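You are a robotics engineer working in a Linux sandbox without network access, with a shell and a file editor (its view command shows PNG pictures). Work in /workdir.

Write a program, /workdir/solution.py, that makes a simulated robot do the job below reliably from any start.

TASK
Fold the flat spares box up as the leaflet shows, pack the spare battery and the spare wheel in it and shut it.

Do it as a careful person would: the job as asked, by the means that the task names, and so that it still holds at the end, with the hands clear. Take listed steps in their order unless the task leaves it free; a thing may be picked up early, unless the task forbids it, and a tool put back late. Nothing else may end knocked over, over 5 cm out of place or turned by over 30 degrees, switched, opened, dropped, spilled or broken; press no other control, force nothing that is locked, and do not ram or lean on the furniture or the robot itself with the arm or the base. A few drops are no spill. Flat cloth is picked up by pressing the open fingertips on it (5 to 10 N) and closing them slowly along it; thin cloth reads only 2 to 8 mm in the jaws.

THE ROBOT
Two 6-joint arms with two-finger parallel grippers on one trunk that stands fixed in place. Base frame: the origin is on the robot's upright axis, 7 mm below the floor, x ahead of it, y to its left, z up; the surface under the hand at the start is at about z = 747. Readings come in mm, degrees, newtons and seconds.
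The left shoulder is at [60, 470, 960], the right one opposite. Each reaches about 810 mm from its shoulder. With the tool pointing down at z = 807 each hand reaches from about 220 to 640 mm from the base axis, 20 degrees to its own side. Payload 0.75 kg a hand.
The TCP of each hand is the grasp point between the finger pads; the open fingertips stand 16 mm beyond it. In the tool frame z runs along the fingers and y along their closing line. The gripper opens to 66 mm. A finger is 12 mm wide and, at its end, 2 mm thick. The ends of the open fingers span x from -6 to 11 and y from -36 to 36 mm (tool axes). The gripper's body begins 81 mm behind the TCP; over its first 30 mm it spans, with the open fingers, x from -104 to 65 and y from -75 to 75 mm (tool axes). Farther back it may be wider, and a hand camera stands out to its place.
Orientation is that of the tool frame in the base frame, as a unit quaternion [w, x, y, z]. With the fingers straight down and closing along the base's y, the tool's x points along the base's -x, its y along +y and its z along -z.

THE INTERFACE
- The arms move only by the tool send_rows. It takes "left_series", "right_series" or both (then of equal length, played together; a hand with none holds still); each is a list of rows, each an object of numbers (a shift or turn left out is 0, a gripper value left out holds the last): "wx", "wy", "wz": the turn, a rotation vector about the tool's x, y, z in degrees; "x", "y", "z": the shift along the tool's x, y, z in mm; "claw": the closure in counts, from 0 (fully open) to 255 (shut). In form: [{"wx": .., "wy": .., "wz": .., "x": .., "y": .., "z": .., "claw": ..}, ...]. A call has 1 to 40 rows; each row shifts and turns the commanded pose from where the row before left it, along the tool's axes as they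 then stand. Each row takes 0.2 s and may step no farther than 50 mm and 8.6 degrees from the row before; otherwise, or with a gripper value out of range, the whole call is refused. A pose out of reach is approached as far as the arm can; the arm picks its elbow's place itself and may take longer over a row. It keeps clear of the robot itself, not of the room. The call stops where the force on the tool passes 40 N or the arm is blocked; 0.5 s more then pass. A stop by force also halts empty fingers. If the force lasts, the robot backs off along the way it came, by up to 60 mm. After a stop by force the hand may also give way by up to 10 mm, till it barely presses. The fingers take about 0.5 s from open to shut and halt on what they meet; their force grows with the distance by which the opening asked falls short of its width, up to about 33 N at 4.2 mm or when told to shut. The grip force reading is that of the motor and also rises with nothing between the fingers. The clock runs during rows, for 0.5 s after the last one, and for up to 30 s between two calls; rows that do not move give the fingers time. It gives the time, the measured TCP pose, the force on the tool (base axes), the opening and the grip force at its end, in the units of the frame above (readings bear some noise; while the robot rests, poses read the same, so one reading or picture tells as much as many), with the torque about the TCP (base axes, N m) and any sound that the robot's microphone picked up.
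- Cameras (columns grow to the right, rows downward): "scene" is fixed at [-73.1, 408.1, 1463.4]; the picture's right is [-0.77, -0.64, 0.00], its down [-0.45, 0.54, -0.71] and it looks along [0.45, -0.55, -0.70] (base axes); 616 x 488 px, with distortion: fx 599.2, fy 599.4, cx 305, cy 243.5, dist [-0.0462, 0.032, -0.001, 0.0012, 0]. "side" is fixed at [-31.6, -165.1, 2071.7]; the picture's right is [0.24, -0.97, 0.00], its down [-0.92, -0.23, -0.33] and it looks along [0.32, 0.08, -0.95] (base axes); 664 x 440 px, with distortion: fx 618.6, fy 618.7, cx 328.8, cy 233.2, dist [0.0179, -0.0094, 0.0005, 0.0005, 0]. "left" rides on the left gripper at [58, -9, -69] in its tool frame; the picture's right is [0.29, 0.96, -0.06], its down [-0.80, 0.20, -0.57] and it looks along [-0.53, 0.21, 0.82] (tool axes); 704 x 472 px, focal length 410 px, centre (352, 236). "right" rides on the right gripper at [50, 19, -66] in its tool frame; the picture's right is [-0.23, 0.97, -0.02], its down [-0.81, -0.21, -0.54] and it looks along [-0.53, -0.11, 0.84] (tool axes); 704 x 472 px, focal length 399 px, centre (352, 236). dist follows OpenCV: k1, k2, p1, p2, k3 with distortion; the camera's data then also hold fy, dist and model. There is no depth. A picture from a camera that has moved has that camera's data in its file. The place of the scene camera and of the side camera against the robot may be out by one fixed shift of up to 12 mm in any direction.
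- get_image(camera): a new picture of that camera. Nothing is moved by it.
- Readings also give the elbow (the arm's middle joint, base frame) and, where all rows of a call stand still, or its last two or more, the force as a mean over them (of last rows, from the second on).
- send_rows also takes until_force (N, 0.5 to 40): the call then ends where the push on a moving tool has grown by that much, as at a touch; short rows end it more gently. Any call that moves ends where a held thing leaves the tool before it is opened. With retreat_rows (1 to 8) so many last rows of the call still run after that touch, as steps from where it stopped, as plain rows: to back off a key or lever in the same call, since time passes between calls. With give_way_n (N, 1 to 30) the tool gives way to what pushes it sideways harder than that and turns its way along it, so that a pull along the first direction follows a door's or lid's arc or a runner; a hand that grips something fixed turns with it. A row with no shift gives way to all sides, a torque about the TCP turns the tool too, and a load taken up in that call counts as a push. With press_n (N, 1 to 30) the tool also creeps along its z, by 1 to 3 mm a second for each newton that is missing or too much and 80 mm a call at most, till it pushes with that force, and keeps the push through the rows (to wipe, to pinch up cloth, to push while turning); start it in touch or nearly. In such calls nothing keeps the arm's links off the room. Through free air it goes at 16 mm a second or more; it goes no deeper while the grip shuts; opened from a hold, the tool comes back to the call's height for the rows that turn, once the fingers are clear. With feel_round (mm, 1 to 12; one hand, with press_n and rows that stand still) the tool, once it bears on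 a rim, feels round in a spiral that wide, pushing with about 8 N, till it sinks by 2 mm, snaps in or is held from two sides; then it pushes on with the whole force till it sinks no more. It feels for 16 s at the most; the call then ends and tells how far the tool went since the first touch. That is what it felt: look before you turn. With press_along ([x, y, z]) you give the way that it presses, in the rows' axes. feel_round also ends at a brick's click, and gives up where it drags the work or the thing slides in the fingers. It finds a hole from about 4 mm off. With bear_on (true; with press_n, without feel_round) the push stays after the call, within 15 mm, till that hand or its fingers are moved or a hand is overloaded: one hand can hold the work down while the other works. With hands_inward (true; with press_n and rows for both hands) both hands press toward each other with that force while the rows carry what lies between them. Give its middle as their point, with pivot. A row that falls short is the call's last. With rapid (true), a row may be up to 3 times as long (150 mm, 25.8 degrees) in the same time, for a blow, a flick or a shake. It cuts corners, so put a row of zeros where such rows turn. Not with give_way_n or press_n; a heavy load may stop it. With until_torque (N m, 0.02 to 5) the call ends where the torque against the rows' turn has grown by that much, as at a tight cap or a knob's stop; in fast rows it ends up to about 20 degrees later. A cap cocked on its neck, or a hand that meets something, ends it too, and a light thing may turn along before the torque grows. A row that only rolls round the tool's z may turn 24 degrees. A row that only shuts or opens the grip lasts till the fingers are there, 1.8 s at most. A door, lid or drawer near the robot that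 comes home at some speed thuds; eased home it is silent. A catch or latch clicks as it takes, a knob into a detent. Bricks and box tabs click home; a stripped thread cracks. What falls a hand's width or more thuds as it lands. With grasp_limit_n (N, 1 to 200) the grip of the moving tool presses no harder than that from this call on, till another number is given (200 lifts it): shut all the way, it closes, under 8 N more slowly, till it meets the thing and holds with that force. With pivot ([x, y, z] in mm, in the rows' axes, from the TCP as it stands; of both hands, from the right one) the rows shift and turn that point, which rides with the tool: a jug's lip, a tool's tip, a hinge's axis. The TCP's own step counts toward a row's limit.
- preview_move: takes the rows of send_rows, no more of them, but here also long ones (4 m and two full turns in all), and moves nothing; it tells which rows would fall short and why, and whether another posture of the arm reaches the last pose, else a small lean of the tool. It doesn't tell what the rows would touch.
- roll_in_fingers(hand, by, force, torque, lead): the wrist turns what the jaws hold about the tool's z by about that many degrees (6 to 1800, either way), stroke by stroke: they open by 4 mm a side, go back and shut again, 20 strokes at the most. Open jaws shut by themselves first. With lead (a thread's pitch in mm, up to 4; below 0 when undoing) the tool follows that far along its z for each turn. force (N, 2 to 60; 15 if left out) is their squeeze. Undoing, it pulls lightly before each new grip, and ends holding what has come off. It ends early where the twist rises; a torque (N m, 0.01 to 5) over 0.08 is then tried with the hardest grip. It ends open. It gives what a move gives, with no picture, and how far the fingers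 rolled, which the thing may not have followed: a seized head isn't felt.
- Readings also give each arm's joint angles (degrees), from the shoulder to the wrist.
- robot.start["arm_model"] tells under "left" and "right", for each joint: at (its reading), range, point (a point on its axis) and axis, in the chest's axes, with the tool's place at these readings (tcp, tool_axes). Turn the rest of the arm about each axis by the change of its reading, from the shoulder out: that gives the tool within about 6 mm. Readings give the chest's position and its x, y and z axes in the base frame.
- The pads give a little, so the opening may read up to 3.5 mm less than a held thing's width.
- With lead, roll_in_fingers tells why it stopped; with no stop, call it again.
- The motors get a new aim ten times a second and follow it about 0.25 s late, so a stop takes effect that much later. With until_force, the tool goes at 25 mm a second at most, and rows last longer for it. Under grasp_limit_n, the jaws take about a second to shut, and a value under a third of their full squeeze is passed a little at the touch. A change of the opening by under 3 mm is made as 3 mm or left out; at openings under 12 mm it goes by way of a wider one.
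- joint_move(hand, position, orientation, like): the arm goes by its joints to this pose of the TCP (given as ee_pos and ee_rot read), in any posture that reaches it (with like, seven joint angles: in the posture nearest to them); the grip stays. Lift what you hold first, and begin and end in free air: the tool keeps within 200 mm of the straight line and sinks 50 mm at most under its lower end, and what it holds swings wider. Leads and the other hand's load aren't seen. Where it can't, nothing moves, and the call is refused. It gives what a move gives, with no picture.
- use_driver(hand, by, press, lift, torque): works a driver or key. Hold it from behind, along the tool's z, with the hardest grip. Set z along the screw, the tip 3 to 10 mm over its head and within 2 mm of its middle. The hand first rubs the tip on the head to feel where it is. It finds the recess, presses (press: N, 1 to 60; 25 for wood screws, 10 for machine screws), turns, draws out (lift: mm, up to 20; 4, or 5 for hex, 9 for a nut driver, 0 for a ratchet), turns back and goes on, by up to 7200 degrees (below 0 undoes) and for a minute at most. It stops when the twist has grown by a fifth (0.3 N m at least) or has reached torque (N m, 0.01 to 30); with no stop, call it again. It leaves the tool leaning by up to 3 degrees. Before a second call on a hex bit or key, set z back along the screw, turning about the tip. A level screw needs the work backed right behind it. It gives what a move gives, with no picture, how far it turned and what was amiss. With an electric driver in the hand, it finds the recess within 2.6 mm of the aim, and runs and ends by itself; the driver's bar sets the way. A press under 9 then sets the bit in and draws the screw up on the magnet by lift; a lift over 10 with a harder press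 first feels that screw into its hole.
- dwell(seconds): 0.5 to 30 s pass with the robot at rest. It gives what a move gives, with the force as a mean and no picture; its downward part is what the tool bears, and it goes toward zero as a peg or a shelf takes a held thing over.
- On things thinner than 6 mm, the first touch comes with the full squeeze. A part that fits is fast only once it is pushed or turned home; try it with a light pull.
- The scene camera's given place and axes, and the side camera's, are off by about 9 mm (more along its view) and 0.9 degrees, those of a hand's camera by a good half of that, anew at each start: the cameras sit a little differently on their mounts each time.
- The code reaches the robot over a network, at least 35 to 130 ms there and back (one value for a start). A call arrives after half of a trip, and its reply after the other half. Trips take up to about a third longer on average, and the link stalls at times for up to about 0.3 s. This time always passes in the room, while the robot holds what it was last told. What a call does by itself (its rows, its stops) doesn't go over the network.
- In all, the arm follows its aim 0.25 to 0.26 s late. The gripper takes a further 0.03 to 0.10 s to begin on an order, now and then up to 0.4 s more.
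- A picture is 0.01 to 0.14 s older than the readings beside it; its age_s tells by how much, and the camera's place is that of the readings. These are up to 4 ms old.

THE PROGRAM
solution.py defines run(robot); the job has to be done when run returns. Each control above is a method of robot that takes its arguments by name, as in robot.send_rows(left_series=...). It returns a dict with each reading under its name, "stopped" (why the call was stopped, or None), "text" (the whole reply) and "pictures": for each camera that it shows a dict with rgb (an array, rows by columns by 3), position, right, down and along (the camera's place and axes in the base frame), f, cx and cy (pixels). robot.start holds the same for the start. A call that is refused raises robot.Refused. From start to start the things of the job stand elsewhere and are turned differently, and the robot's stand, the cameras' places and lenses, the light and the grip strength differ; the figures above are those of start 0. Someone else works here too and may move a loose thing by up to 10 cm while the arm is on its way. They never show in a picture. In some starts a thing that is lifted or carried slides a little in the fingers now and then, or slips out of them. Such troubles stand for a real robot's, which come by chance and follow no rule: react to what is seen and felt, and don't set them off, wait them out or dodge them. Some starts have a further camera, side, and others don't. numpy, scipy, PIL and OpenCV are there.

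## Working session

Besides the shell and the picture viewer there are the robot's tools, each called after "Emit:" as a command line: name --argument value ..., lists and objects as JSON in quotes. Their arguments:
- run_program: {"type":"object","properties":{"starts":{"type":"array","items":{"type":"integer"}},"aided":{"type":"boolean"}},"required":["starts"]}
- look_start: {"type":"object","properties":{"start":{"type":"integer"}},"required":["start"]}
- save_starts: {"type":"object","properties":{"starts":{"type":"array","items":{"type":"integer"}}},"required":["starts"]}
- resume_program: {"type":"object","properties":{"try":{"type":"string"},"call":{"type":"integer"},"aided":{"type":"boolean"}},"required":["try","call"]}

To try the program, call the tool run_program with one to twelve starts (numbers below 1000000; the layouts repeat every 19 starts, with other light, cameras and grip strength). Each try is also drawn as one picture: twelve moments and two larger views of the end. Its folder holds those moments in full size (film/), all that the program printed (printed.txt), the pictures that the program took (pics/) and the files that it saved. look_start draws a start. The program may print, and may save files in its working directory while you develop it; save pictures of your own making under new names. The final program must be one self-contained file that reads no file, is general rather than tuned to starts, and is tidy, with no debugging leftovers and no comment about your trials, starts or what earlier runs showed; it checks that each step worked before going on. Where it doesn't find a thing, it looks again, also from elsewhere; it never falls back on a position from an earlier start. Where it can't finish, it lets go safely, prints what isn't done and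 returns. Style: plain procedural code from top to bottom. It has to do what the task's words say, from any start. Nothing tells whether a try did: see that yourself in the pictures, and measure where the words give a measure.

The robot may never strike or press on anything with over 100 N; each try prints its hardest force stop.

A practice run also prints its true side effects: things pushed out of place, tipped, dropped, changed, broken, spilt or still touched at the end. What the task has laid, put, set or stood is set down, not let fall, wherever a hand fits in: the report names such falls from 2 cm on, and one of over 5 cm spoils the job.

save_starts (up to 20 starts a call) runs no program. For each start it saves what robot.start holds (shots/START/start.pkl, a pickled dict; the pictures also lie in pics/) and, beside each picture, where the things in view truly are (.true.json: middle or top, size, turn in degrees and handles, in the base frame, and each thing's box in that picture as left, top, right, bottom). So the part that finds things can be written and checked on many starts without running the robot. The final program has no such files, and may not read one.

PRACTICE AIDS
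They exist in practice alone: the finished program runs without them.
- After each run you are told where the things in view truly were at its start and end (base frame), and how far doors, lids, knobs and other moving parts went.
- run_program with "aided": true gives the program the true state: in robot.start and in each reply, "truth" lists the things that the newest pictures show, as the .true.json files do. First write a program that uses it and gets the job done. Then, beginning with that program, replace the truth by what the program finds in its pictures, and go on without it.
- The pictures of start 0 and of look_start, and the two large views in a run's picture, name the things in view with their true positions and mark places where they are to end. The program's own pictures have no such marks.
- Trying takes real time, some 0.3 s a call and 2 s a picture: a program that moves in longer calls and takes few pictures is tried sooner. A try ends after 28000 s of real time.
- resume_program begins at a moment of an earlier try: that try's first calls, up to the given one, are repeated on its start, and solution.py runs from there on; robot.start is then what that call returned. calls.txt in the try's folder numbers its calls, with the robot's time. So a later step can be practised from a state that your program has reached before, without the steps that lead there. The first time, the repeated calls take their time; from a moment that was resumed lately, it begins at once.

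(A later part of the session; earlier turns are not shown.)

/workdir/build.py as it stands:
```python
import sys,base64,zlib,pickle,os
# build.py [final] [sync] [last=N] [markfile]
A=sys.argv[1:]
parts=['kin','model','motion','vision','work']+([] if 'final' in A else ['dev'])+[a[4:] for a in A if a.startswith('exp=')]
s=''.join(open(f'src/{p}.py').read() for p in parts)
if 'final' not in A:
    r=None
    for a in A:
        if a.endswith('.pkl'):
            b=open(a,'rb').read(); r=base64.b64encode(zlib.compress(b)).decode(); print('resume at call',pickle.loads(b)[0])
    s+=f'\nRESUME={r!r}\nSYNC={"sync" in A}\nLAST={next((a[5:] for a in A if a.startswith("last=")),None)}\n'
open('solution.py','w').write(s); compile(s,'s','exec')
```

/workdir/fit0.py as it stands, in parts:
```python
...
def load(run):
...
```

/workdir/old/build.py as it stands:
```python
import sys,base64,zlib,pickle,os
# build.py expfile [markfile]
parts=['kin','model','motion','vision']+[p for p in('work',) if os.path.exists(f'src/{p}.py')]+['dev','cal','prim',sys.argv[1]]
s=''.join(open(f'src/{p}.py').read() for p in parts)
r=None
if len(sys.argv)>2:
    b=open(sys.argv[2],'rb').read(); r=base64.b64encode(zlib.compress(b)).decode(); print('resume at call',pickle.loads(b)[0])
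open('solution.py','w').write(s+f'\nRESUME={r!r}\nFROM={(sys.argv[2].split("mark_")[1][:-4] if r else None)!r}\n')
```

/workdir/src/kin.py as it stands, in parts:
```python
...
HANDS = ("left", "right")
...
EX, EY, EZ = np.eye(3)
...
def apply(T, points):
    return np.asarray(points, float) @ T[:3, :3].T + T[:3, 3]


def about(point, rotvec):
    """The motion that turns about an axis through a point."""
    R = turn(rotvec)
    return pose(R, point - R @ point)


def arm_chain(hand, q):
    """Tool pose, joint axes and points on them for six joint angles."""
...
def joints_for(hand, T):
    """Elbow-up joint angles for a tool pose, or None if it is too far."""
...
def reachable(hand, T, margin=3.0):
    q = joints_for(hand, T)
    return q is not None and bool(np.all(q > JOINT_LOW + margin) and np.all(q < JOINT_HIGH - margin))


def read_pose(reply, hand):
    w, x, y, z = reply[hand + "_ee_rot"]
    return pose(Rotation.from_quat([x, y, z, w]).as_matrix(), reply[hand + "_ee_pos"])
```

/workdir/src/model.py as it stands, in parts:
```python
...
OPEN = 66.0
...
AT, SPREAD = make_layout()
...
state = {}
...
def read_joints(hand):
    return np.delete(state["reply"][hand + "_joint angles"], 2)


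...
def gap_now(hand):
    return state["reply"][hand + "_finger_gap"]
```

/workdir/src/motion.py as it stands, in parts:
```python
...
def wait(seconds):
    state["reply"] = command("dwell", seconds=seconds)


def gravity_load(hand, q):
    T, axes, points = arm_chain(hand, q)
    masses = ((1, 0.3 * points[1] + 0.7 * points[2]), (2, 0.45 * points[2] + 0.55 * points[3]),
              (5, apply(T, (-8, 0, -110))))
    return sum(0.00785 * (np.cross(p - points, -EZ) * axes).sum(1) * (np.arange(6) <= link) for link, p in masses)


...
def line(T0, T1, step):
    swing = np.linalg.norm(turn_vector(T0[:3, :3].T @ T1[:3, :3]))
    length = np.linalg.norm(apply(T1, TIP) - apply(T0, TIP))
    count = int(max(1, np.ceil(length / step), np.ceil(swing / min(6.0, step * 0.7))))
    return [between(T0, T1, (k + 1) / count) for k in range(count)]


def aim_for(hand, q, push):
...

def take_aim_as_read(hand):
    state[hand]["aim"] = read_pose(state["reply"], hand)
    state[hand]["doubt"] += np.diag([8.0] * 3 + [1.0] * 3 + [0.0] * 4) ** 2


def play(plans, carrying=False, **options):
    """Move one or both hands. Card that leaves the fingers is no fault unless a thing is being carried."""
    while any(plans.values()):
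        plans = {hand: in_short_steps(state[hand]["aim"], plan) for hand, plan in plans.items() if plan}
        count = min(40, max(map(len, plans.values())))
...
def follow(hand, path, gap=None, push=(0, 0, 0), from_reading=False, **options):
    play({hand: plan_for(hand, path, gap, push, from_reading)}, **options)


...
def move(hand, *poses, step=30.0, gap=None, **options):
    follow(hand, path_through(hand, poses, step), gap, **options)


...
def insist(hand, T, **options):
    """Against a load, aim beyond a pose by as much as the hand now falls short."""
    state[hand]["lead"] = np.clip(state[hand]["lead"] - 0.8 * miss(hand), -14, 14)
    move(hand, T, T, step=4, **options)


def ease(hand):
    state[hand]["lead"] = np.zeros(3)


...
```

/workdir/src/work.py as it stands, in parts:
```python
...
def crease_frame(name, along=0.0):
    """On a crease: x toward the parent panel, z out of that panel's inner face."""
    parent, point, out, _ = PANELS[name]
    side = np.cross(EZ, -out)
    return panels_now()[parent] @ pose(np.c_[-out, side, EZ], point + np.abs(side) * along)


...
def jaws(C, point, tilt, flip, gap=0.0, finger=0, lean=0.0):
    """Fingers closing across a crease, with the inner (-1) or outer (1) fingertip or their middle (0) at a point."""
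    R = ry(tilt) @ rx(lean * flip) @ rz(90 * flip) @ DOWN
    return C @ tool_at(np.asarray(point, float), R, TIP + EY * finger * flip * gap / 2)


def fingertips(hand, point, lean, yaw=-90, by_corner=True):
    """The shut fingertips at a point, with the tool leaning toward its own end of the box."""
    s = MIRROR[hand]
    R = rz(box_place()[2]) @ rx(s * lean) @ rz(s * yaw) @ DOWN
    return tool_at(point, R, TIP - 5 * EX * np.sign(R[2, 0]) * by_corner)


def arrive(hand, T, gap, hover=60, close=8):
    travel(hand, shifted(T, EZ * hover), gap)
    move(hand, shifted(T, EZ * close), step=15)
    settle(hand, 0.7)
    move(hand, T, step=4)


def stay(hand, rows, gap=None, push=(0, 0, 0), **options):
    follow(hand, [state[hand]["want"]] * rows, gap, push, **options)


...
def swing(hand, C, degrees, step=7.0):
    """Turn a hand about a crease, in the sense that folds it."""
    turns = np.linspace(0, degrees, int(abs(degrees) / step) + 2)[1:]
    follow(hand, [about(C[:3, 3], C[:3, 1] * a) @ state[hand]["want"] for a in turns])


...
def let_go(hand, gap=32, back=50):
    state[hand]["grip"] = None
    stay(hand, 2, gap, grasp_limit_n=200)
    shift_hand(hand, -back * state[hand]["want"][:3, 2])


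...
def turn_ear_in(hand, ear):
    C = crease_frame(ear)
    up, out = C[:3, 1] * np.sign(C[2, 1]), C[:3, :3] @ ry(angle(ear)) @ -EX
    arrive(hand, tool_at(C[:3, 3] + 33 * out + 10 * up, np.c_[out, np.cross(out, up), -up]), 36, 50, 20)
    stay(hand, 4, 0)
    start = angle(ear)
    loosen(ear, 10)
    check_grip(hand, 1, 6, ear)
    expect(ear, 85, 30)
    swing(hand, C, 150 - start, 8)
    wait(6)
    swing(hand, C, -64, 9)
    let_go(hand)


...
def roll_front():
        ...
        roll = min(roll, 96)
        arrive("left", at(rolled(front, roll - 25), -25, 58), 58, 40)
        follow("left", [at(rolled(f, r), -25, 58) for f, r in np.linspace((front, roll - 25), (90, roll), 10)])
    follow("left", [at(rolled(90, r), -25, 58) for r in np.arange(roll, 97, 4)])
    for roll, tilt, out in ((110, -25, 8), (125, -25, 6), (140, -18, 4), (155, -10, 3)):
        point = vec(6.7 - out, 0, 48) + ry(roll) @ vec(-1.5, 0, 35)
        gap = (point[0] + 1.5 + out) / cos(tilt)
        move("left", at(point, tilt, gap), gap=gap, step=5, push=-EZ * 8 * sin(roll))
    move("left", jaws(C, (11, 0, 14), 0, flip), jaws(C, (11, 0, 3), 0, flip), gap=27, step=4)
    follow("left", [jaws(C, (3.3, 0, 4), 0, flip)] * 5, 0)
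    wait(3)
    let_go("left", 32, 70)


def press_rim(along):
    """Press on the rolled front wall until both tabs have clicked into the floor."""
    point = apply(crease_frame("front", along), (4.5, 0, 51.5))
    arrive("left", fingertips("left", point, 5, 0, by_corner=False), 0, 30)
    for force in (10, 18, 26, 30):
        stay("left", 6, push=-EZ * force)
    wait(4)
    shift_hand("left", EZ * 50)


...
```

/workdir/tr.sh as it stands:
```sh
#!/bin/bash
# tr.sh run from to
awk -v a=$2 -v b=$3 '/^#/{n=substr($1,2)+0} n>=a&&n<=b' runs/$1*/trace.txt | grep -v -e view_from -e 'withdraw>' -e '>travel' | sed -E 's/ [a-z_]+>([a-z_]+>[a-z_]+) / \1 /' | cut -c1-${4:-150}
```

```bash
cd /workdir && cat > mv2.py <<'E'
import pickle,sys,glob,numpy as np
exec(open('src/kin.py').read()); exec(open('src/model.py').read()); exec(open('src/motion.py').read())
np.set_printoptions(suppress=True,linewidth=200,precision=3)
D=[]
for f in sorted(glob.glob('runs/*/moves.pkl')):
    for h,aim,want,T,q,F,M,n in pickle.load(open(f,'rb')):
        q=joints_for(h,T); qa=joints_for(h,aim)
        if q is None or qa is None: continue
        _,ax,pt=arm_chain(h,q)
        tau=((np.cross(T[:3,3]-pt,F)/1000+M)*ax).sum(1)
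        D.append((f[5:8],h,n,qa-q,tau,gravity_load(h,q),q,aim,T))
print(len(D))
for h in HANDS:
    S=[d for d in D if d[1]==h]
    dq=np.array([d[3] for d in S]); tau=np.array([d[4] for d in S]); g=np.array([d[5] for d in S])
    co=[]
    for j in range(6):
        A=np.c_[tau[:,j],g[:,j]]; w=np.ones(len(A))
        for it in range(30):
            c=np.linalg.lstsq(A*w[:,None],dq[:,j]*w,rcond=None)[0]; r=dq[:,j]-A@c; w=1/np.sqrt(1+(r/0.1)**2)
        co.append(c); print(h,j,c,'mad',np.median(abs(r)),'raw',np.median(abs(dq[:,j])))
    co=np.array(co)
    E={}
    for d in S:
        e=arm_chain(h,d[6]+co[:,0]*d[4]+co[:,1]*d[5])[0][:3,3]-d[7][:3,3]
        E.setdefault(d[0],[]).append(e)
    for k,v in E.items():
        if len(v)>25: print(k,len(v),np.median(v,0).round(1),np.median(abs(v-np.median(v,0)),0).round(1))
E
python3 mv2.py
```

```text
2160
left 0 [-0.131  0.   ] mad 0.16704206817843215 raw 0.1723036291037765
left 1 [-0.233 -0.021] mad 0.4605941307815459 raw 0.6445371484199356
left 2 [-0.158 -0.12 ] mad 0.222313932433515 raw 0.47083699005710145
left 3 [-0.464 -0.15 ] mad 0.219472647145587 raw 0.2270293860261816
left 4 [-0.033  0.087] mad 0.2708834871180469 raw 0.2735947538079273
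left 5 [-1.476 -1.715] mad 0.24769919244514543 raw 0.2670315411722015
021 29 [-0.1  0.9 -9. ] [1.8 2.8 6.2]
031 37 [-1.   0.5 -1.9] [2.  1.2 4. ]
033 143 [ 0.3  1.7 -1.5] [2.7 1.4 4.2]
034 61 [ 1.3  3.3 -2.3] [4.6 2.8 1.8]
038 47 [-1.   0.2 -2.3] [2.  1.8 5.3]
039 76 [-0.8  0.6 -0.6] [2.  1.8 4.3]
042 34 [0.4 0.9 0.2] [1.7 1.  2.7]
043 38 [0.6 0.2 1.7] [2.5 2.2 4.4]
044 104 [-0.2  0.4  0.2] [1.7 1.6 3. ]
054 55 [-0.9  0.8 -0.7] [2.5 2.5 2.9]
056 60 [ 0.5 -0.3  0.8] [2.6 1.3 4.2]
057 28 [-0.6  0.2  0.4] [2.1 0.9 3.6]
right 0 [-0.219  0.   ] mad 0.14180278010086536 raw 0.15757168220925166
right 1 [-0.148 -0.014] mad 0.5614469335258633 raw 0.6870854407857365
right 2 [-0.147 -0.148] mad 0.2354285356012305 raw 0.5243986156917089
right 3 [-0.373 -0.453] mad 0.1819135648045694 raw 0.2012242042684509
right 4 [ 0.02  -0.431] mad 0.28156814637656136 raw 0.29464624574975673
right 5 [-1.406 -1.374] mad 0.23937453768816314 raw 0.24517060135652002
021 29 [-1.7  0.1 -0.1] [1.8 1.7 2.5]
024 151 [-1.   0.  -0.1] [1.5 1.8 4.7]
025 76 [-0.4 -0.8 -1.1] [1.5 1.3 2.3]
026 63 [-0.8 -0.4 -0.8] [1.3 1.7 3.7]
027 68 [-0.2 -0.6 -2.7] [1.2 2.5 6. ]
028 63 [-1.1 -0.8 -5.3] [1.5 1.7 4.7]
029 48 [0.3 0.3 1.2] [1.5 1.8 3. ]
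030 33 [ -1.8  -2.4 -14.5] [ 2.6  2.9 11.7]
035 90 [0.2 0.1 0.6] [2.2 1.7 3.5]
036 56 [-0.7  0.1 -0.4] [1.8 1.5 4.6]
037 74 [-0.8 -1.  -2.3] [1.8 1.5 3.2]
039 42 [-1.  -1.3 -2.8] [1.6 1.5 4.8]
044 62 [-1.1 -2.1 -2.9] [1.9 1.8 5.6]
049 33 [-0.8 -0.3 -2.8] [1.2 2.1 7.4]
050 68 [-0.8 -0.3 -0.7] [2.  1.4 4.2]
052 66 [-0.7 -0.4 -1.6] [1.4 1.6 4.7]
053 72 [-0.6 -0.3 -0.5] [0.9 1.3 3. ]
```

```bash
cd /workdir && cat > mv3.py <<'E'
exec(open('mv2.py').read().split("print(len(D))")[0])
im=np.full((700,1200,3),255,np.uint8)
S=[d for d in D if d[1]=='left' and d[0] in('033','044','056')]
for j in range(6):
    t=np.array([d[4][j] for d in S]); dq=np.array([d[3][j] for d in S])
    ox,oy=200+400*(j%3),175+350*(j//3); sx=180/np.percentile(abs(t),98); sy=160/np.percentile(abs(dq),98)
    cv2.line(im,(ox-190,oy),(ox+190,oy),(0,0,0)); cv2.line(im,(ox,oy-170),(ox,oy+170),(0,0,0))
    cv2.putText(im,'j%d tau %.2f dq %.2f'%(j,180/sx,160/sy),(ox-190,oy-155),0,0.5,(0,0,0))
    for a,b,d in zip(t,dq,S): cv2.circle(im,(int(ox+np.clip(a*sx,-195,195)),int(oy-np.clip(b*sy,-170,170))),2,{'033':(255,0,0),'044':(0,0,255),'056':(0,150,0)}[d[0]],-1)
cv2.imwrite('m.png',im)
E
python3 mv3.py
```

```text
(no output)
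```

View /workdir/m.png

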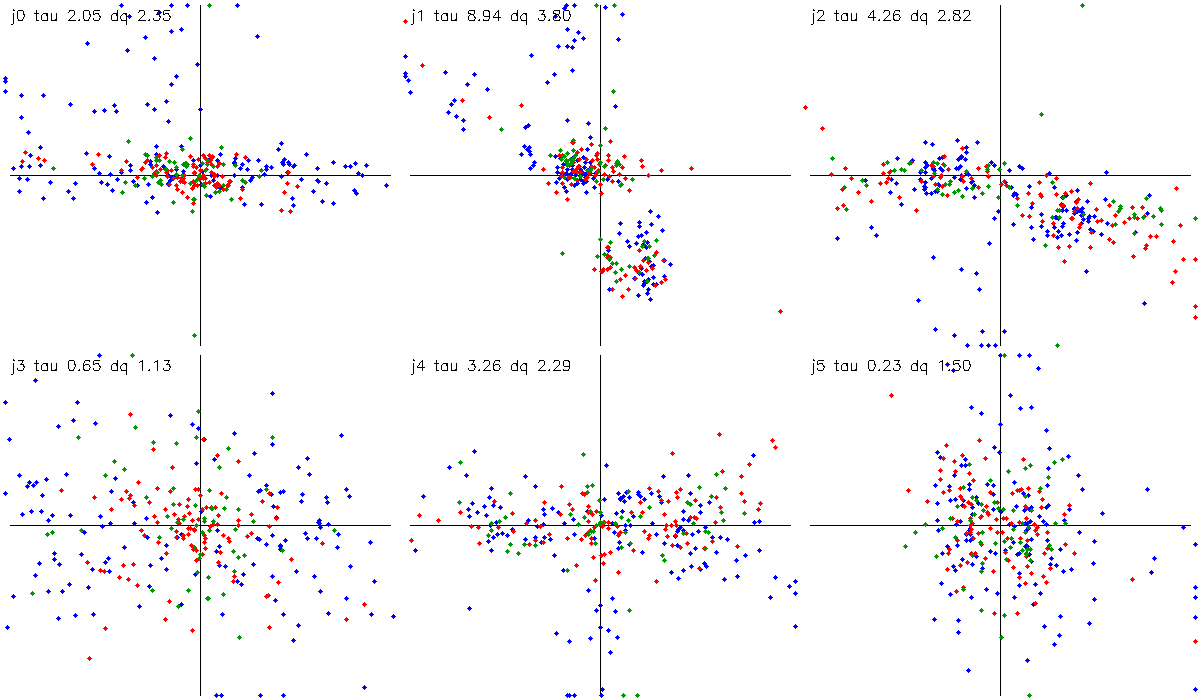

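```bash
cd /workdir && grep -l preview runs/*/solution.py | head; for f in $(grep -l preview runs/*/solution.py | head -4); do d=$(dirname $f); echo $d; grep -i -m4 -e "would" -e posture $d/printed.txt $d/out.txt 2>/dev/null | cut -c1-700; done; grep -h "held thing" runs/*/trace.txt -A1 | grep '^#' | awk '{print $2}' | sort | uniq -c
```

```text
runs/005_start10/solution.py
runs/006_start10/solution.py
runs/007_start10/solution.py
runs/008_start10/solution.py
runs/009_start10/solution.py
runs/010_start10/solution.py
runs/011_start10/solution.py
runs/012_start10/solution.py
runs/013_start10/solution.py
runs/014_start10/solution.py
runs/005_start10
runs/006_start10
runs/006_start10/out.txt:240 90 right hand would fall short: row 1 (row 1: the arm would meet the robot's body; short by 14.0 mm and 0.0 degrees; no clear posture reaches the last pose from here; it does with the tool turned by [-11.0, 11.0, 0.0] degrees about the base axes)
runs/006_start10/out.txt:225 0 right hand would fall short: row 1 (row 1: the arm would meet the robot's body; short by 12.0 mm and 6.0 degrees; no clear posture reaches the last pose from here; it does with the tool turned by [-11.0, 11.0, 0.0] degrees about the base axes)
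runs/006_start10/out.txt:225 90 right hand would fall short: row 1 (row 1: the arm would meet the robot's body; short by 30.0 mm and 1.0 degrees; no clear posture reaches the last pose from here; it does with the tool turned by [0.0, 15.0, 0.0] degrees about the base axes)
runs/006_start10/out.txt:210 0 right hand would fall short: row 1 (row 1: the arm would meet the robot's body; short by 27.0 mm and 13.0 degrees; no clear posture reaches the last pose from here; it does with the tool turned by [0.0, 15.0, 0.0] degrees about the base axes)
runs/007_start10
runs/008_start10
      9 _run_code>lock_front>roll_front
      3 roll_front>let_go>shift_hand
```

```bash
cd /workdir && for r in 059_start0 059_start10; do grep -B1 -A3 -e "stopped in" -e "out of reach" runs/$r/trace.txt | sed -E 's/ [a-z_]+>([a-z_]+>[a-z_]+) / \1 /; s/\|.*//' | cut -c1-130 | head -64; done
```

```text
#223 raise_side>fold_up r g2/33 F(-17,-17,8) m(-5,2,14) 
    right hand out of reach, approached as far as the arm can: row 1 (row 1: joint 2 at its end (1 is at the shoulder); short by 4
#224 let_go>stay r g26/0 F(-24,-22,6) m(3,4,8) 
#225 let_go>stay r g50/0 F(4,3,4) m(1,3,2) 
#226 let_go>stay r g66/0 F(-12,-10,4) m(1,3,2) 
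--
#370 turn_ear_in>swing l g2/33 F(-1,6,4) m(4,0,-2) 
    left hand out of reach, approached as far as the arm can: row 22 (row 22: joint 6 at its end (1 is at the shoulder); short by 
#371 let_go>stay r g0/23 F(-6,-9,3) m(3,2,-1) 
#372 let_go>shift_hand r g0/23 F(7,9,-5) m(0,2,-3) 
#373 withdraw>shift_hand r g0/23 F(-2,-1,-6) m(2,2,-3) 
--
#538 press_rim>stay l g0/0 F(0,1,3) m(0,2,1) 
    stopped in row 3 (left hand): the force on the tool passed its limit at 42 N (the readings are from after the stop); the comma
#539 let_go>stay r g0/26 F(-5,-5,0) m(4,4,4) 
#540 let_go>shift_hand r g0/26 F(6,9,-4) m(5,5,14) 
#541 withdraw>shift_hand r g0/26 F(0,0,-7) m(4,4,12) 
--
#567 lock_front>roll_front l g45/0 F(-3,3,0) m(-5,4,-6) 
    stopped in row 2 (left hand): the held thing left the tool; the commanded pose is now the measured one
#568 lock_front>roll_front l g45/3 F(-4,5,2) m(-4,1,-4) r g0/26 F(4,4,11) m(-2,0,-1) 
#569 lock_front>roll_front l g40/26 F(-3,4,3) m(-1,2,1) 
    stopped in row 2 (left hand): the held thing left the tool; the commanded pose is now the measured one
#570 lock_front>roll_front l g40/25 F(-5,8,7) m(-1,2,1) r g0/26 F(6,7,14) m(-1,-1,-2) 
#571 lock_front>roll_front l g38/28 F(-10,10,4) m(-1,-1,3) 
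#572 lock_front>roll_front l g39/30 F(-8,11,3) m(0,-3,6) 
--
#600 lock_front>roll_front l g41/6 F(2,0,1) m(-4,4,-6) 
    stopped in row 2 (left hand): the held thing left the tool; the commanded pose is now the measured one
#601 lock_front>roll_front l g41/5 F(-5,6,2) m(-3,2,-6) r g0/26 F(7,8,11) m(1,-1,-1) 
#602 lock_front>roll_front l g38/32 F(-8,9,0) m(-2,0,-2) 
#603 lock_front>roll_front l g38/32 F(-9,9,-2) m(-2,-2,1) 
--
#667 let_go>shift_hand l g32/3 F(1,0,6) m(0,1,-26) 
    stopped in row 5 (left hand): the held thing left the tool; the commanded pose is now the measured one
#668 let_go>shift_hand l g32/0 F(-1,1,-6) m(3,-2,1) r g0/26 F(2,2,12) m(0,-2,-2) 
#669 withdraw>shift_hand r g0/26 F(-1,-1,-6) m(6,3,15) 
#670 withdraw>travel r g0/26 F(1,1,-6) m(2,1,3) 
--
#700 let_go>shift_hand l g32/0 F(2,-2,4) m(3,-1,-19) 
    stopped in row 5 (left hand): the held thing left the tool; the commanded pose is now the measured one
#701 let_go>shift_hand l g32/0 F(0,1,-6) m(1,-1,2) r g0/26 F(4,1,17) m(-2,-3,-2) 
#702 withdraw>shift_hand r g0/26 F(-2,0,-7) m(4,3,15) 
#703 withdraw>travel r g0/26 F(0,1,-6) m(0,-1,3) 
--
#732 withdraw>shift_hand r g0/26 F(2,2,4) m(0,3,-98) 
    stopped in row 1 (left hand): the arm was blocked; the commanded pose is now the measured one
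#733 let_go>stay r g0/26 F(-2,-1,-6) m(4,5,13) 
#734 let_go>shift_hand r g0/26 F(8,9,-5) m(4,6,13) 
#735 withdraw>shift_hand r g0/25 F(-1,1,-7) m(3,3,12) 
--
#763 lock_front>roll_front l g42/0 F(-3,3,0) m(-4,4,-7) 
    stopped in row 2 (left hand): the held thing left the tool; the commanded pose is now the measured one
#764 lock_front>roll_front l g42/0 F(-4,5,1) m(-1,1,-5) r g0/26 F(6,6,13) m(0,0,-1) 
#765 lock_front>roll_front l g37/21 F(-7,9,-2) m(-1,0,1) 
#766 lock_front>roll_front l g36/31 F(-7,9,0) m(0,-1,2) 
--
#771 let_go>shift_hand l g36/30 F(2,-2,-2) m(-6,6,-36) 
    stopped in row 5 (left hand): the arm was blocked; the commanded pose is now the measured one
#772 let_go>stay r g0/26 F(1,0,0) m(0,1,0) 
#773 let_go>shift_hand r g0/26 F(7,9,-5) m(6,6,12) 
#774 withdraw>shift_hand r g0/26 F(-2,-1,-6) m(6,3,12) 
#355 turn_ear_in>swing l g2/21 F(-2,5,-1) m(2,1,0) 
    left hand out of reach, approached as far as the arm can: row 22 (row 22: joint 6 at its end (1 is at the shoulder); short by 
#356 let_go>stay r g0/16 F(-6,-7,7) m(0,2,0) 
#357 let_go>shift_hand r g0/16 F(6,8,-5) m(0,2,-4) 
#358 withdraw>shift_hand r g0/17 F(-2,-1,-6) m(-2,-1,-4) 
--
#455 lock_front>roll_front l g33/1 F(0,-2,2) m(-2,-3,0) 
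    stopped in row 3 (left hand): the held thing left the tool; the commanded pose is now the measured one
#456 lock_front>roll_front l g33/2 F(1,-3,0) m(-2,-3,0) r g0/17 F(-6,-5,13) m(0,-1,0) 
#457 lock_front>roll_front l g26/2 F(0,1,1) m(1,-4,6) 
    stopped in row 3 (left hand): the held thing left the tool; the commanded pose is now the measured one
#458 lock_front>roll_front l g26/3 F(-7,9,2) m(1,-4,6) r g0/16 F(-1,1,12) m(0,-1,0) 
#459 lock_front>roll_front l g28/3 F(-6,10,8) m(6,-4,14) 
#460 lock_front>roll_front l g21/21 F(7,-10,-6) m(5,-7,12) 
--
#557 let_go>shift_hand l g39/21 F(-3,7,-1) m(-10,9,-39) 
    stopped in row 5 (left hand): the force on the tool passed its limit at 40 N (the readings are from after the stop); the comma
#558 let_go>stay r g0/16 F(-5,-5,6) m(0,0,0) 
#559 let_go>shift_hand r g0/16 F(6,8,-6) m(4,4,10) 
#560 withdraw>shift_hand r g0/16 F(-2,0,-6) m(2,1,6) 
--
#594 let_go>shift_hand l g32/0 F(-3,3,-1) m(-1,1,0) 
    stopped in row 5 (left hand): the held thing left the tool; the commanded pose is now the measured one
#595 let_go>shift_hand l g32/0 F(2,-3,-5) m(4,-5,14) r g0/16 F(-4,-4,18) m(0,-1,0) 
#596 withdraw>shift_hand r g0/17 F(-1,-2,-7) m(1,0,4) 
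#597 withdraw>travel r g0/17 F(1,1,-7) m(-3,3,1) 
--
#627 withdraw>shift_hand r g0/16 F(0,0,2) m(2,3,-98) 
    stopped in row 1 (left hand): the arm was blocked; the commanded pose is now the measured one
#628 let_go>stay r g0/16 F(2,2,-6) m(2,2,5) 
#629 let_go>shift_hand r g0/16 F(6,8,-5) m(3,4,5) 
#630 withdraw>shift_hand r g0/16 F(-1,-2,-6) m(0,1,3) 
--
#683 lock_front>roll_front l g46/0 F(-4,3,-1) m(-7,7,-9) 
    stopped in row 2 (left hand): the held thing left the tool; the commanded pose is now the measured one
#684 lock_front>roll_front l g46/0 F(-4,5,0) m(-2,2,-6) r g0/17 F(-7,-8,21) m(0,-1,0) 
#685 lock_front>roll_front l g44/9 F(-8,11,6) m(-2,1,1) 
#686 lock_front>roll_front l g41/19 F(-10,13,4) m(-1,0,2) 
--
#692 let_go>shift_hand l g40/21 F(-3,4,0) m(-3,5,-32) 
    stopped in row 5 (left hand): the force on the tool passed its limit at 40 N (the readings are from after the stop); the comma
#693 let_go>stay r g0/16 F(-6,-6,3) m(1,1,1) 
#694 let_go>shift_hand r g0/16 F(6,9,-5) m(2,4,5) 
#695 withdraw>shift_hand r g0/16 F(0,-2,-6) m(1,1,4) 
--
#724 lock_front>roll_front l g46/0 F(-3,3,0) m(-5,5,-6) 
    stopped in row 2 (left hand): the held thing left the tool; the commanded pose is now the measured one
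#725 lock_front>roll_front l g46/0 F(-4,6,1) m(-2,2,-4) r g0/16 F(-1,0,16) m(1,1,0) 
#726 lock_front>roll_front l g44/10 F(-6,10,7) m(0,1,3) 
#727 lock_front>roll_front l g41/19 F(-10,12,4) m(0,0,4) 
--
#815 lock_front>roll_front l g39/16 F(-2,2,1) m(-5,3,-9) 
    stopped in row 2 (left hand): the held thing left the tool; the commanded pose is now the measured one
#816 lock_front>roll_front l g39/16 F(-6,4,-4) m(-5,2,-9) r g0/16 F(-1,0,13) m(2,2,0) 
#817 lock_front>roll_front l g39/20 F(-10,8,-2) m(-4,-2,1) 
#818 lock_front>roll_front l g38/18 F(-9,8,-3) m(-3,-3,2) 
--
#823 let_go>shift_hand l g39/20 F(3,-4,1) m(-6,5,-39) 
    stopped in row 5 (left hand): the force on the tool passed its limit at 40 N (the readings are from after the stop); the comma
#824 let_go>stay r g0/16 F(-7,-8,1) m(1,1,1) 
#825 let_go>shift_hand r g0/16 F(7,9,-5) m(-1,1,4) 
#826 withdraw>shift_hand r g0/17 F(-2,-1,-5) m(1,0,5) 
```

```bash
cd /workdir && python3 - <<'E'
import re
p='src/motion.py'; s=open(p).read()
s=s.replace('''def take_aim_as_read(hand):
    state[hand]["aim"] = read_pose(state["reply"], hand)
    state[hand]["doubt"] += np.diag([8.0] * 3 + [1.0] * 3 + [0.0] * 4) ** 2
''','''def take_aim_as_read(hand):
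    """After a stop the command holds the hand where it is, but for the friction that shoulder and elbow still bear."""
    arm, reply = state[hand], state["reply"]
    T, axes, points = arm_chain(hand, read_joints(hand))
    torques = ((np.cross(T[:3, 3] - points, reply[hand + "_force"]) / 1000 + reply[hand + "_torque"]) * axes).sum(1)
    arm["way"] = -np.clip(torques / 1.8, -1, 1) * (0, 1, 1, 0, 0, 0)
    arm["aim"] = aim_for(hand, read_joints(hand) + state["x"][AT[hand + " joints"]], np.zeros(3))
    arm["doubt"] += np.diag([5.0] * 3 + [1.0] * 3 + [0.0] * 4) ** 2
''')
open(p,'w').write(s)
p='src/work.py'; s=open(p).read()
s=s.replace('''    """Turn a hand about a crease, in the sense that folds it."""
    turns = np.linspace(0, degrees, int(abs(degrees) / step) + 2)[1:]
    follow(hand, [about(C[:3, 3], C[:3, 1] * a) @ state[hand]["want"] for a in turns])
''','''    """Turn a hand about a crease, in the sense that folds it, as far as the wrist allows; gives how far that was."""
    start = state[hand]["want"]
    while degrees > 90 and not reachable(hand, about(C[:3, 3], C[:3, 1] * degrees) @ start, 6):
        degrees -= 2
    turns = np.linspace(0, degrees, int(abs(degrees) / step) + 2)[1:]
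    follow(hand, [about(C[:3, 3], C[:3, 1] * a) @ start for a in turns])
    return degrees
''')
s=s.replace('''    swing(hand, C, 150 - start, 8)
    wait(6)
    swing(hand, C, -64, 9)
''','''    top = start + swing(hand, C, 150 - start, 8)
    wait(8)
    swing(hand, C, -0.42 * top, 9)
''')
s=s.replace('''    move("left", jaws(C, (11, 0, 14), 0, flip), jaws(C, (11, 0, 3), 0, flip), gap=27, step=4)
    follow("left", [jaws(C, (3.3, 0, 4), 0, flip)] * 5, 0)
    wait(3)
    let_go("left", 32, 70)
''','''    move("left", jaws(C, (11, 0, 14), 0, flip), jaws(C, (11, 0, 6), 0, flip), gap=27, step=4, push=-EZ * 4)
    insist("left", state["left"]["want"], push=-EZ * 4)
    follow("left", [jaws(C, (3.3, 0, 6), 0, flip)] * 5, 0)
    for _ in range(4):
        if gap_now("left") > 11:
            wait(4)
    stay("left", 6, 0, grasp_limit_n=6)
    stay("left", 6, push=-EZ * 20)
    ease("left")
    stay("left", 2)
    let_go("left", 32 if gap_now("left") < 11 else OPEN, 70)
''')
s=s.replace('''    point = apply(crease_frame("front", along), (4.5, 0, 51.5))
    arrive("left", fingertips("left", point, 5, 0, by_corner=False), 0, 30)
    for force in (10, 18, 26, 30):
''','''    point = apply(crease_frame("front", along), (8, 0, 51.5))
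    arrive("left", fingertips("left", point, -8, by_corner=False), 0, 30)
    for force in (8, 14, 20):
''')
open(p,'w').write(s)
E
cat > t.py <<'E'
exec(open('lib.py').read())
E
cat lib.py; python3 build.py sync runs/059_start10/mark_9.pkl
```

```text
import pickle,numpy as np,cv2,sys,glob,json
exec(''.join(open(f'/workdir/src/{p}.py').read() for p in ['kin','model','motion','vision','work']))
np.set_printoptions(suppress=True,linewidth=200,precision=1)
resume at call 399
```

```bash
cd /workdir && sed -i 's/fingertips("left", point, -8, by_corner=False)/fingertips("left", point, -2, by_corner=False)/' src/work.py && python3 build.py sync runs/059_start10/mark_9.pkl
```

```text
resume at call 399
```

Emit:
resume_program --try "059_start10" --call 399 --aided true

```text
start 10: the program ran to its end; ended at 1656 s after 440 calls; force stops 6, the hardest at 43 N; side effects: none; picture: runs/060_start10/film.png
truly, at the start (base frame, mm): flat spares box middle [390.0, -187.0, 735.0], turned 179.0 degrees; spare battery middle [449.0, 105.0, 743.0], turned -31.0 degrees; flat spares box inside top [390.0, -189.0, 737.0], turned 179.0 degrees; spare wheel middle [343.0, 54.0, 743.0], turned -85.0 degrees; flat spares box right side middle [274.0, -185.0, 735.0], turned to 0.0 degrees (shut 90.0, open 0.0); flat spares box right front ear middle [276.0, -63.0, 735.0], turned to -0.0 degrees (shut 90.0, open 0.0); flat spares box front wall middle [392.0, -66.0, 735.0], turned to -0.0 degrees (shut 90.0, open 0.0); flat spares box wall top middle [392.0, -39.0, 735.0], turned to -0.0 degrees (shut 90.0, open 0.0); flat spares box right back ear middle [272.0, -305.0, 735.0], turned to 0.0 degrees (shut 90.0, open 0.0); flat spares box back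 wall middle [388.0, -308.0, 735.0], turned to -0.0 degrees (shut 90.0, open 0.0); flat spares box inner wall middle [392.0, -12.0, 735.0], turned to 0.0 degrees (shut 90.0, open 0.0); flat spares box left side middle [505.0, -189.0, 735.0], turned to 0.0 degrees (shut 90.0, open 0.0); flat spares box left front ear middle [507.0, -66.0, 735.0], turned to -0.0 degrees (shut 90.0, open 0.0); flat spares box left back ear middle [503.0, -309.0, 735.0], turned to 0.0 degrees (shut 90.0, open 0.0); flat spares box right lid wing middle [280.0, -425.0, 735.0], turned to 0.0 degrees (shut 90.0, open 0.0); flat spares box lid middle [386.0, -423.0, 735.0], turned to 0.0 degrees (shut 90.0, open 0.0)
truly, at the end (base frame, mm): flat spares box middle [357.0, 98.0, 735.0], turned -179.0 degrees; spare battery middle [426.0, 298.0, 743.0], turned 0.0 degrees; flat spares box inside top [357.0, 96.0, 737.0], turned -179.0 degrees; spare wheel middle [516.0, 302.0, 743.0], turned -85.0 degrees; flat spares box lid flap middle [361.0, -154.0, 896.0], turned to 70.8 degrees (shut 90.0, open 0.0); flat spares box wall top middle [356.0, 191.0, 784.0], turned to 85.7 degrees (shut 90.0, open 0.0); flat spares box front wall middle [356.0, 194.0, 760.0], turned to 89.4 degrees (shut 90.0, open 0.0); flat spares box inner wall middle [356.0, 187.0, 760.0], turned to 93.4 degrees (shut 90.0, open 0.0); flat spares box right front ear middle [293.0, 190.0, 760.0], turned to 89.6 degrees (shut 90.0, open 0.0); flat spares box left front ear middle [418.0, 192.0, 760.0], turned to 89.6 degrees (shut 90.0, open 0.0); flat spares box lid middle [360.0, -106.0, 809.0], turned to 45.5 degrees (shut 90.0, open 0.0); flat spares box right lid wing middle [271.0, -95.0, 824.0], turned to 84.3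 degrees (shut 90.0, open 0.0); flat spares box left lid wing middle [449.0, -92.0, 824.0], turned to 84.2 degrees (shut 90.0, open 0.0); spares box leaflet middle [688.0, -343.0, 867.0], turned -88.0 degrees; flat spares box right side middle [265.0, 96.0, 760.0], turned to 89.2 degrees (shut 90.0, open 0.0); flat spares box left side middle [449.0, 99.0, 760.0], turned to 90.0 degrees (shut 90.0, open 0.0)
truly, parts that move: flat spares box right side turns from 90 (shut) to 0 (open) degrees: 0 at the start, -0.6 to 150.4 on the way, 89.2 at the end; flat spares box right front ear turns from 90 (shut) to 0 (open) degrees: -0 at the start, -43.5 to 146.3 on the way, 89.6 at the end; flat spares box front wall turns from 90 (shut) to 0 (open) degrees: -0 at the start, -0.1 to 90.5 on the way, 89.4 at the end; flat spares box wall top turns from 90 (shut) to 0 (open) degrees: -0 at the start, -0 to 97.4 on the way, 85.7 at the end; flat spares box right back ear turns from 90 (shut) to 0 (open) degrees: 0 at the start, -44.1 to 141.1 on the way, 83.1 at the end; flat spares box back wall turns from 90 (shut) to 0 (open) degrees: -0 at the start, -6.8 to 35.2 on the way, 4.5 at the end; flat spares box inner wall turns from 90 (shut) to 0 (open) degrees: 0 at the start, 0 to 108.9 on the way, 93.4 at the end; flat spares box left side turns from 90 (shut) to 0 (open) degrees: 0 at the start, 0 to 157.8 on the way, 90 at the end
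```

```bash
cd /workdir && cut -c1-170 runs/060_start10/out.txt | head -60; ./tr.sh 060_start10 451 490 150
```

```text
== 9 roll and lock the front wall #399 t765
 #405 look [332.   -0.7   3. ]
 #435 look [328.8   0.9   3.2] front=13
 #472 look [327.2  -1.7   2.9] front=90 rim=76 inner=103
   #483 ['press_rim', 'stay'] heard: click, click
 #493 look [325.2  -4.1   3. ]
== 10 fold the near back ear #493 t956
 #499 look [325.2  -4.1   3. ]
 #512 look [338.4   7.1  -0. ]
 #530 look [338.6   7.3  -0.3] nbe=82
== 11 fold the far back ear #530 t1029
 #535 look [338.8   7.5  -0.3]
 #553 look [339.6   8.9  -1.1] fbe=86
== 12 fold the far wing #553 t1079
 #559 look [318.6   2.2  -0.5] lid=-1
 #577 look [319.5   3.1  -0. ] fw=80
== 13 fold the near wing #577 t1137
 #583 look [358.5   2.9  -0. ] lid=-1 fw=80
 #601 look [358.9   3.9  -0.8] nw=85 fw=80
== 14 fold the flap #601 t1192
 #605 look [359.3   3.9  -0.8] fw=80
 #623 look [358.8   3.3  -0.5] flap=73 fw=80
== 15 raise the back wall #623 t1235
 #642 look [354.8 101.9  -0.5] back=4 lid=31 fw=80
 #648 look [354.8 101.9  -0.5] lid=31 fw=80
   #660 ['raise_back', 'push_lid'] stopped in row 20 (right hand): the force on the tool passed its limit at 43 N (the readings are from after the stop); the commanded po
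Trying to raise the back wall: stopped in row 20 (right hand): the force on the tool passed its limit at 43 N (the readings are from after the stop); the commanded pose i
 #675 look [354.   98.3  -0.2] back=7 lid=47 fw=84
 #681 look [354.   98.3  -0.2] lid=47
   #694 ['raise_back', 'push_lid'] stopped in row 19 (right hand): the force on the tool passed its limit at 40 N (the readings are from after the stop); the commanded po
Trying to raise the back wall: stopped in row 19 (right hand): the force on the tool passed its limit at 40 N (the readings are from after the stop); the commanded pose i
 #709 look [357.   93.7  -0.2] back=4 lid=45
 #715 look [357.   93.7  -0.2] lid=45
   #726 ['raise_back', 'push_lid'] stopped in row 20 (right hand): the force on the tool passed its limit at 40 N (the readings are from after the stop); the commanded po
Trying to raise the back wall: stopped in row 20 (right hand): the force on the tool passed its limit at 40 N (the readings are from after the stop); the commanded pose i
 #741 look [354.8  96.5   0.3] back=4 lid=46
 #747 look [354.8  96.5   0.3] lid=46
   #760 ['raise_back', 'push_lid'] stopped in row 20 (right hand): the force on the tool passed its limit at 40 N (the readings are from after the stop); the commanded po
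Trying to raise the back wall: stopped in row 20 (right hand): the force on the tool passed its limit at 40 N (the readings are from after the stop); the commanded pose i
 #775 look [358.   94.5   0.4] back=5 lid=45
 #781 look [358.   94.5   0.4] lid=45
   #794 ['raise_back', 'push_lid'] stopped in row 20 (right hand): the force on the tool passed its limit at 40 N (the readings are from after the stop); the commanded po
Trying to raise the back wall: stopped in row 20 (right hand): the force on the tool passed its limit at 40 N (the readings are from after the stop); the commanded pose i
 #809 look [357.   96.1   0.9] back=4 lid=46
 #815 look [357.   96.1   0.9] lid=46
   #826 ['raise_back', 'push_lid'] stopped in row 20 (right hand): the force on the tool passed its limit at 40 N (the readings are from after the stop); the commanded po
Trying to raise the back wall: stopped in row 20 (right hand): the force on the tool passed its limit at 40 N (the readings are from after the stop); the commanded pose i
FAILED raise the back wall
#451 lock_front>roll_front l g56/0 F(-7,7,3) m(1,0,2) | (329,3,3) 0 inner=7 rim=8 front=83 ffe=89 nfe=89 fs=90
#452 lock_front>roll_front l g57/1 F(-4,4,6) m(2,-5,6) | (329,3,3) 0 rim=79 inner=12 front=88
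#453 lock_front>roll_front l g47/2 F(-2,6,12) m(2,1,2) | (329,3,3) 0 rim=86 inner=32 front=83
#454 lock_front>roll_front l g43/1 F(-1,2,8) m(2,-2,1) | (329,3,3) 0 front=87 rim=89 inner=40
#455 lock_front>roll_front l g32/2 F(-5,5,6) m(1,-2,2) | (329,3,3) 0 front=88 rim=97 inner=44
#456 lock_front>roll_front l g25/2 F(-5,6,7) m(1,-4,3) | (329,3,3) 0 inner=54
#457 lock_front>roll_front l g26/3 F(-5,8,8) m(1,0,2) | (329,3,3) 0 inner=61
#458 roll_front>insist l g26/2 F(-3,6,8) m(1,-1,1) | (329,3,3) 0
#459 lock_front>roll_front l g19/18 F(6,-12,0) m(0,-5,2) | (329,4,3) 0 inner=84 rim=82
#460 roll_front>wait | (329,4,3) 0 inner=92 rim=77
#461 roll_front>wait | (329,3,3) 0 front=90 inner=109 rim=71
#462 roll_front>stay l g9/8 F(4,-7,-1) m(0,0,2) | (329,3,3) 0
#463 roll_front>stay l g9/8 F(4,-7,6) m(0,0,2) | (329,3,3) 0 inner=105 rim=75
#464 roll_front>stay l g9/7 F(-4,5,-2) m(0,0,2) | (329,3,3) 0
#465 let_go>stay l g32/0 F(0,0,-4) m(1,0,2) | (329,3,3) 0 inner=103
#466 let_go>shift_hand l g32/0 F(0,0,-5) m(2,-3,0) | (329,3,3) 0
#474 hold_down>arrive r g0/16 F(-4,-5,4) m(1,2,0) | (327,1,3) 0
#475 arrive>settle r g0/16 F(5,9,-5) m(1,2,-1) | (327,1,3) 0
#476 arrive>settle r g0/17 F(5,7,-8) m(0,0,0) | (327,1,3) 0
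#477 hold_down>arrive r g0/16 F(-1,-1,3) m(0,0,2) | (327,1,3) 0
#478 hold_down>stay r g0/17 F(3,4,14) m(0,0,0) | (327,1,3) 0
#480 press_rim>arrive l g0/16 F(1,-2,4) m(-1,1,1) | (327,1,3) 0
#481 arrive>settle l g0/16 F(-5,9,1) m(0,1,0) | (327,1,3) 0
#482 press_rim>arrive l g0/15 F(0,3,4) m(-1,1,0) | (327,1,3) 0
#483 press_rim>stay l g0/16 F(-2,3,12) m(-1,1,-1) | (327,1,3) 0 rim=81 inner=98
    heard: click, click
#484 press_rim>stay l g0/16 F(2,-2,17) m(-1,1,-1) | (327,1,3) 0 rim=83 inner=96
#485 press_rim>stay l g0/15 F(4,-6,20) m(-1,1,-1) | (327,1,3) 0 rim=89 inner=90
#486 press_rim>wait | (327,1,3) 0
#487 press_rim>shift_hand l g0/15 F(0,0,-6) m(-1,-1,0) | (327,1,3) 0
```

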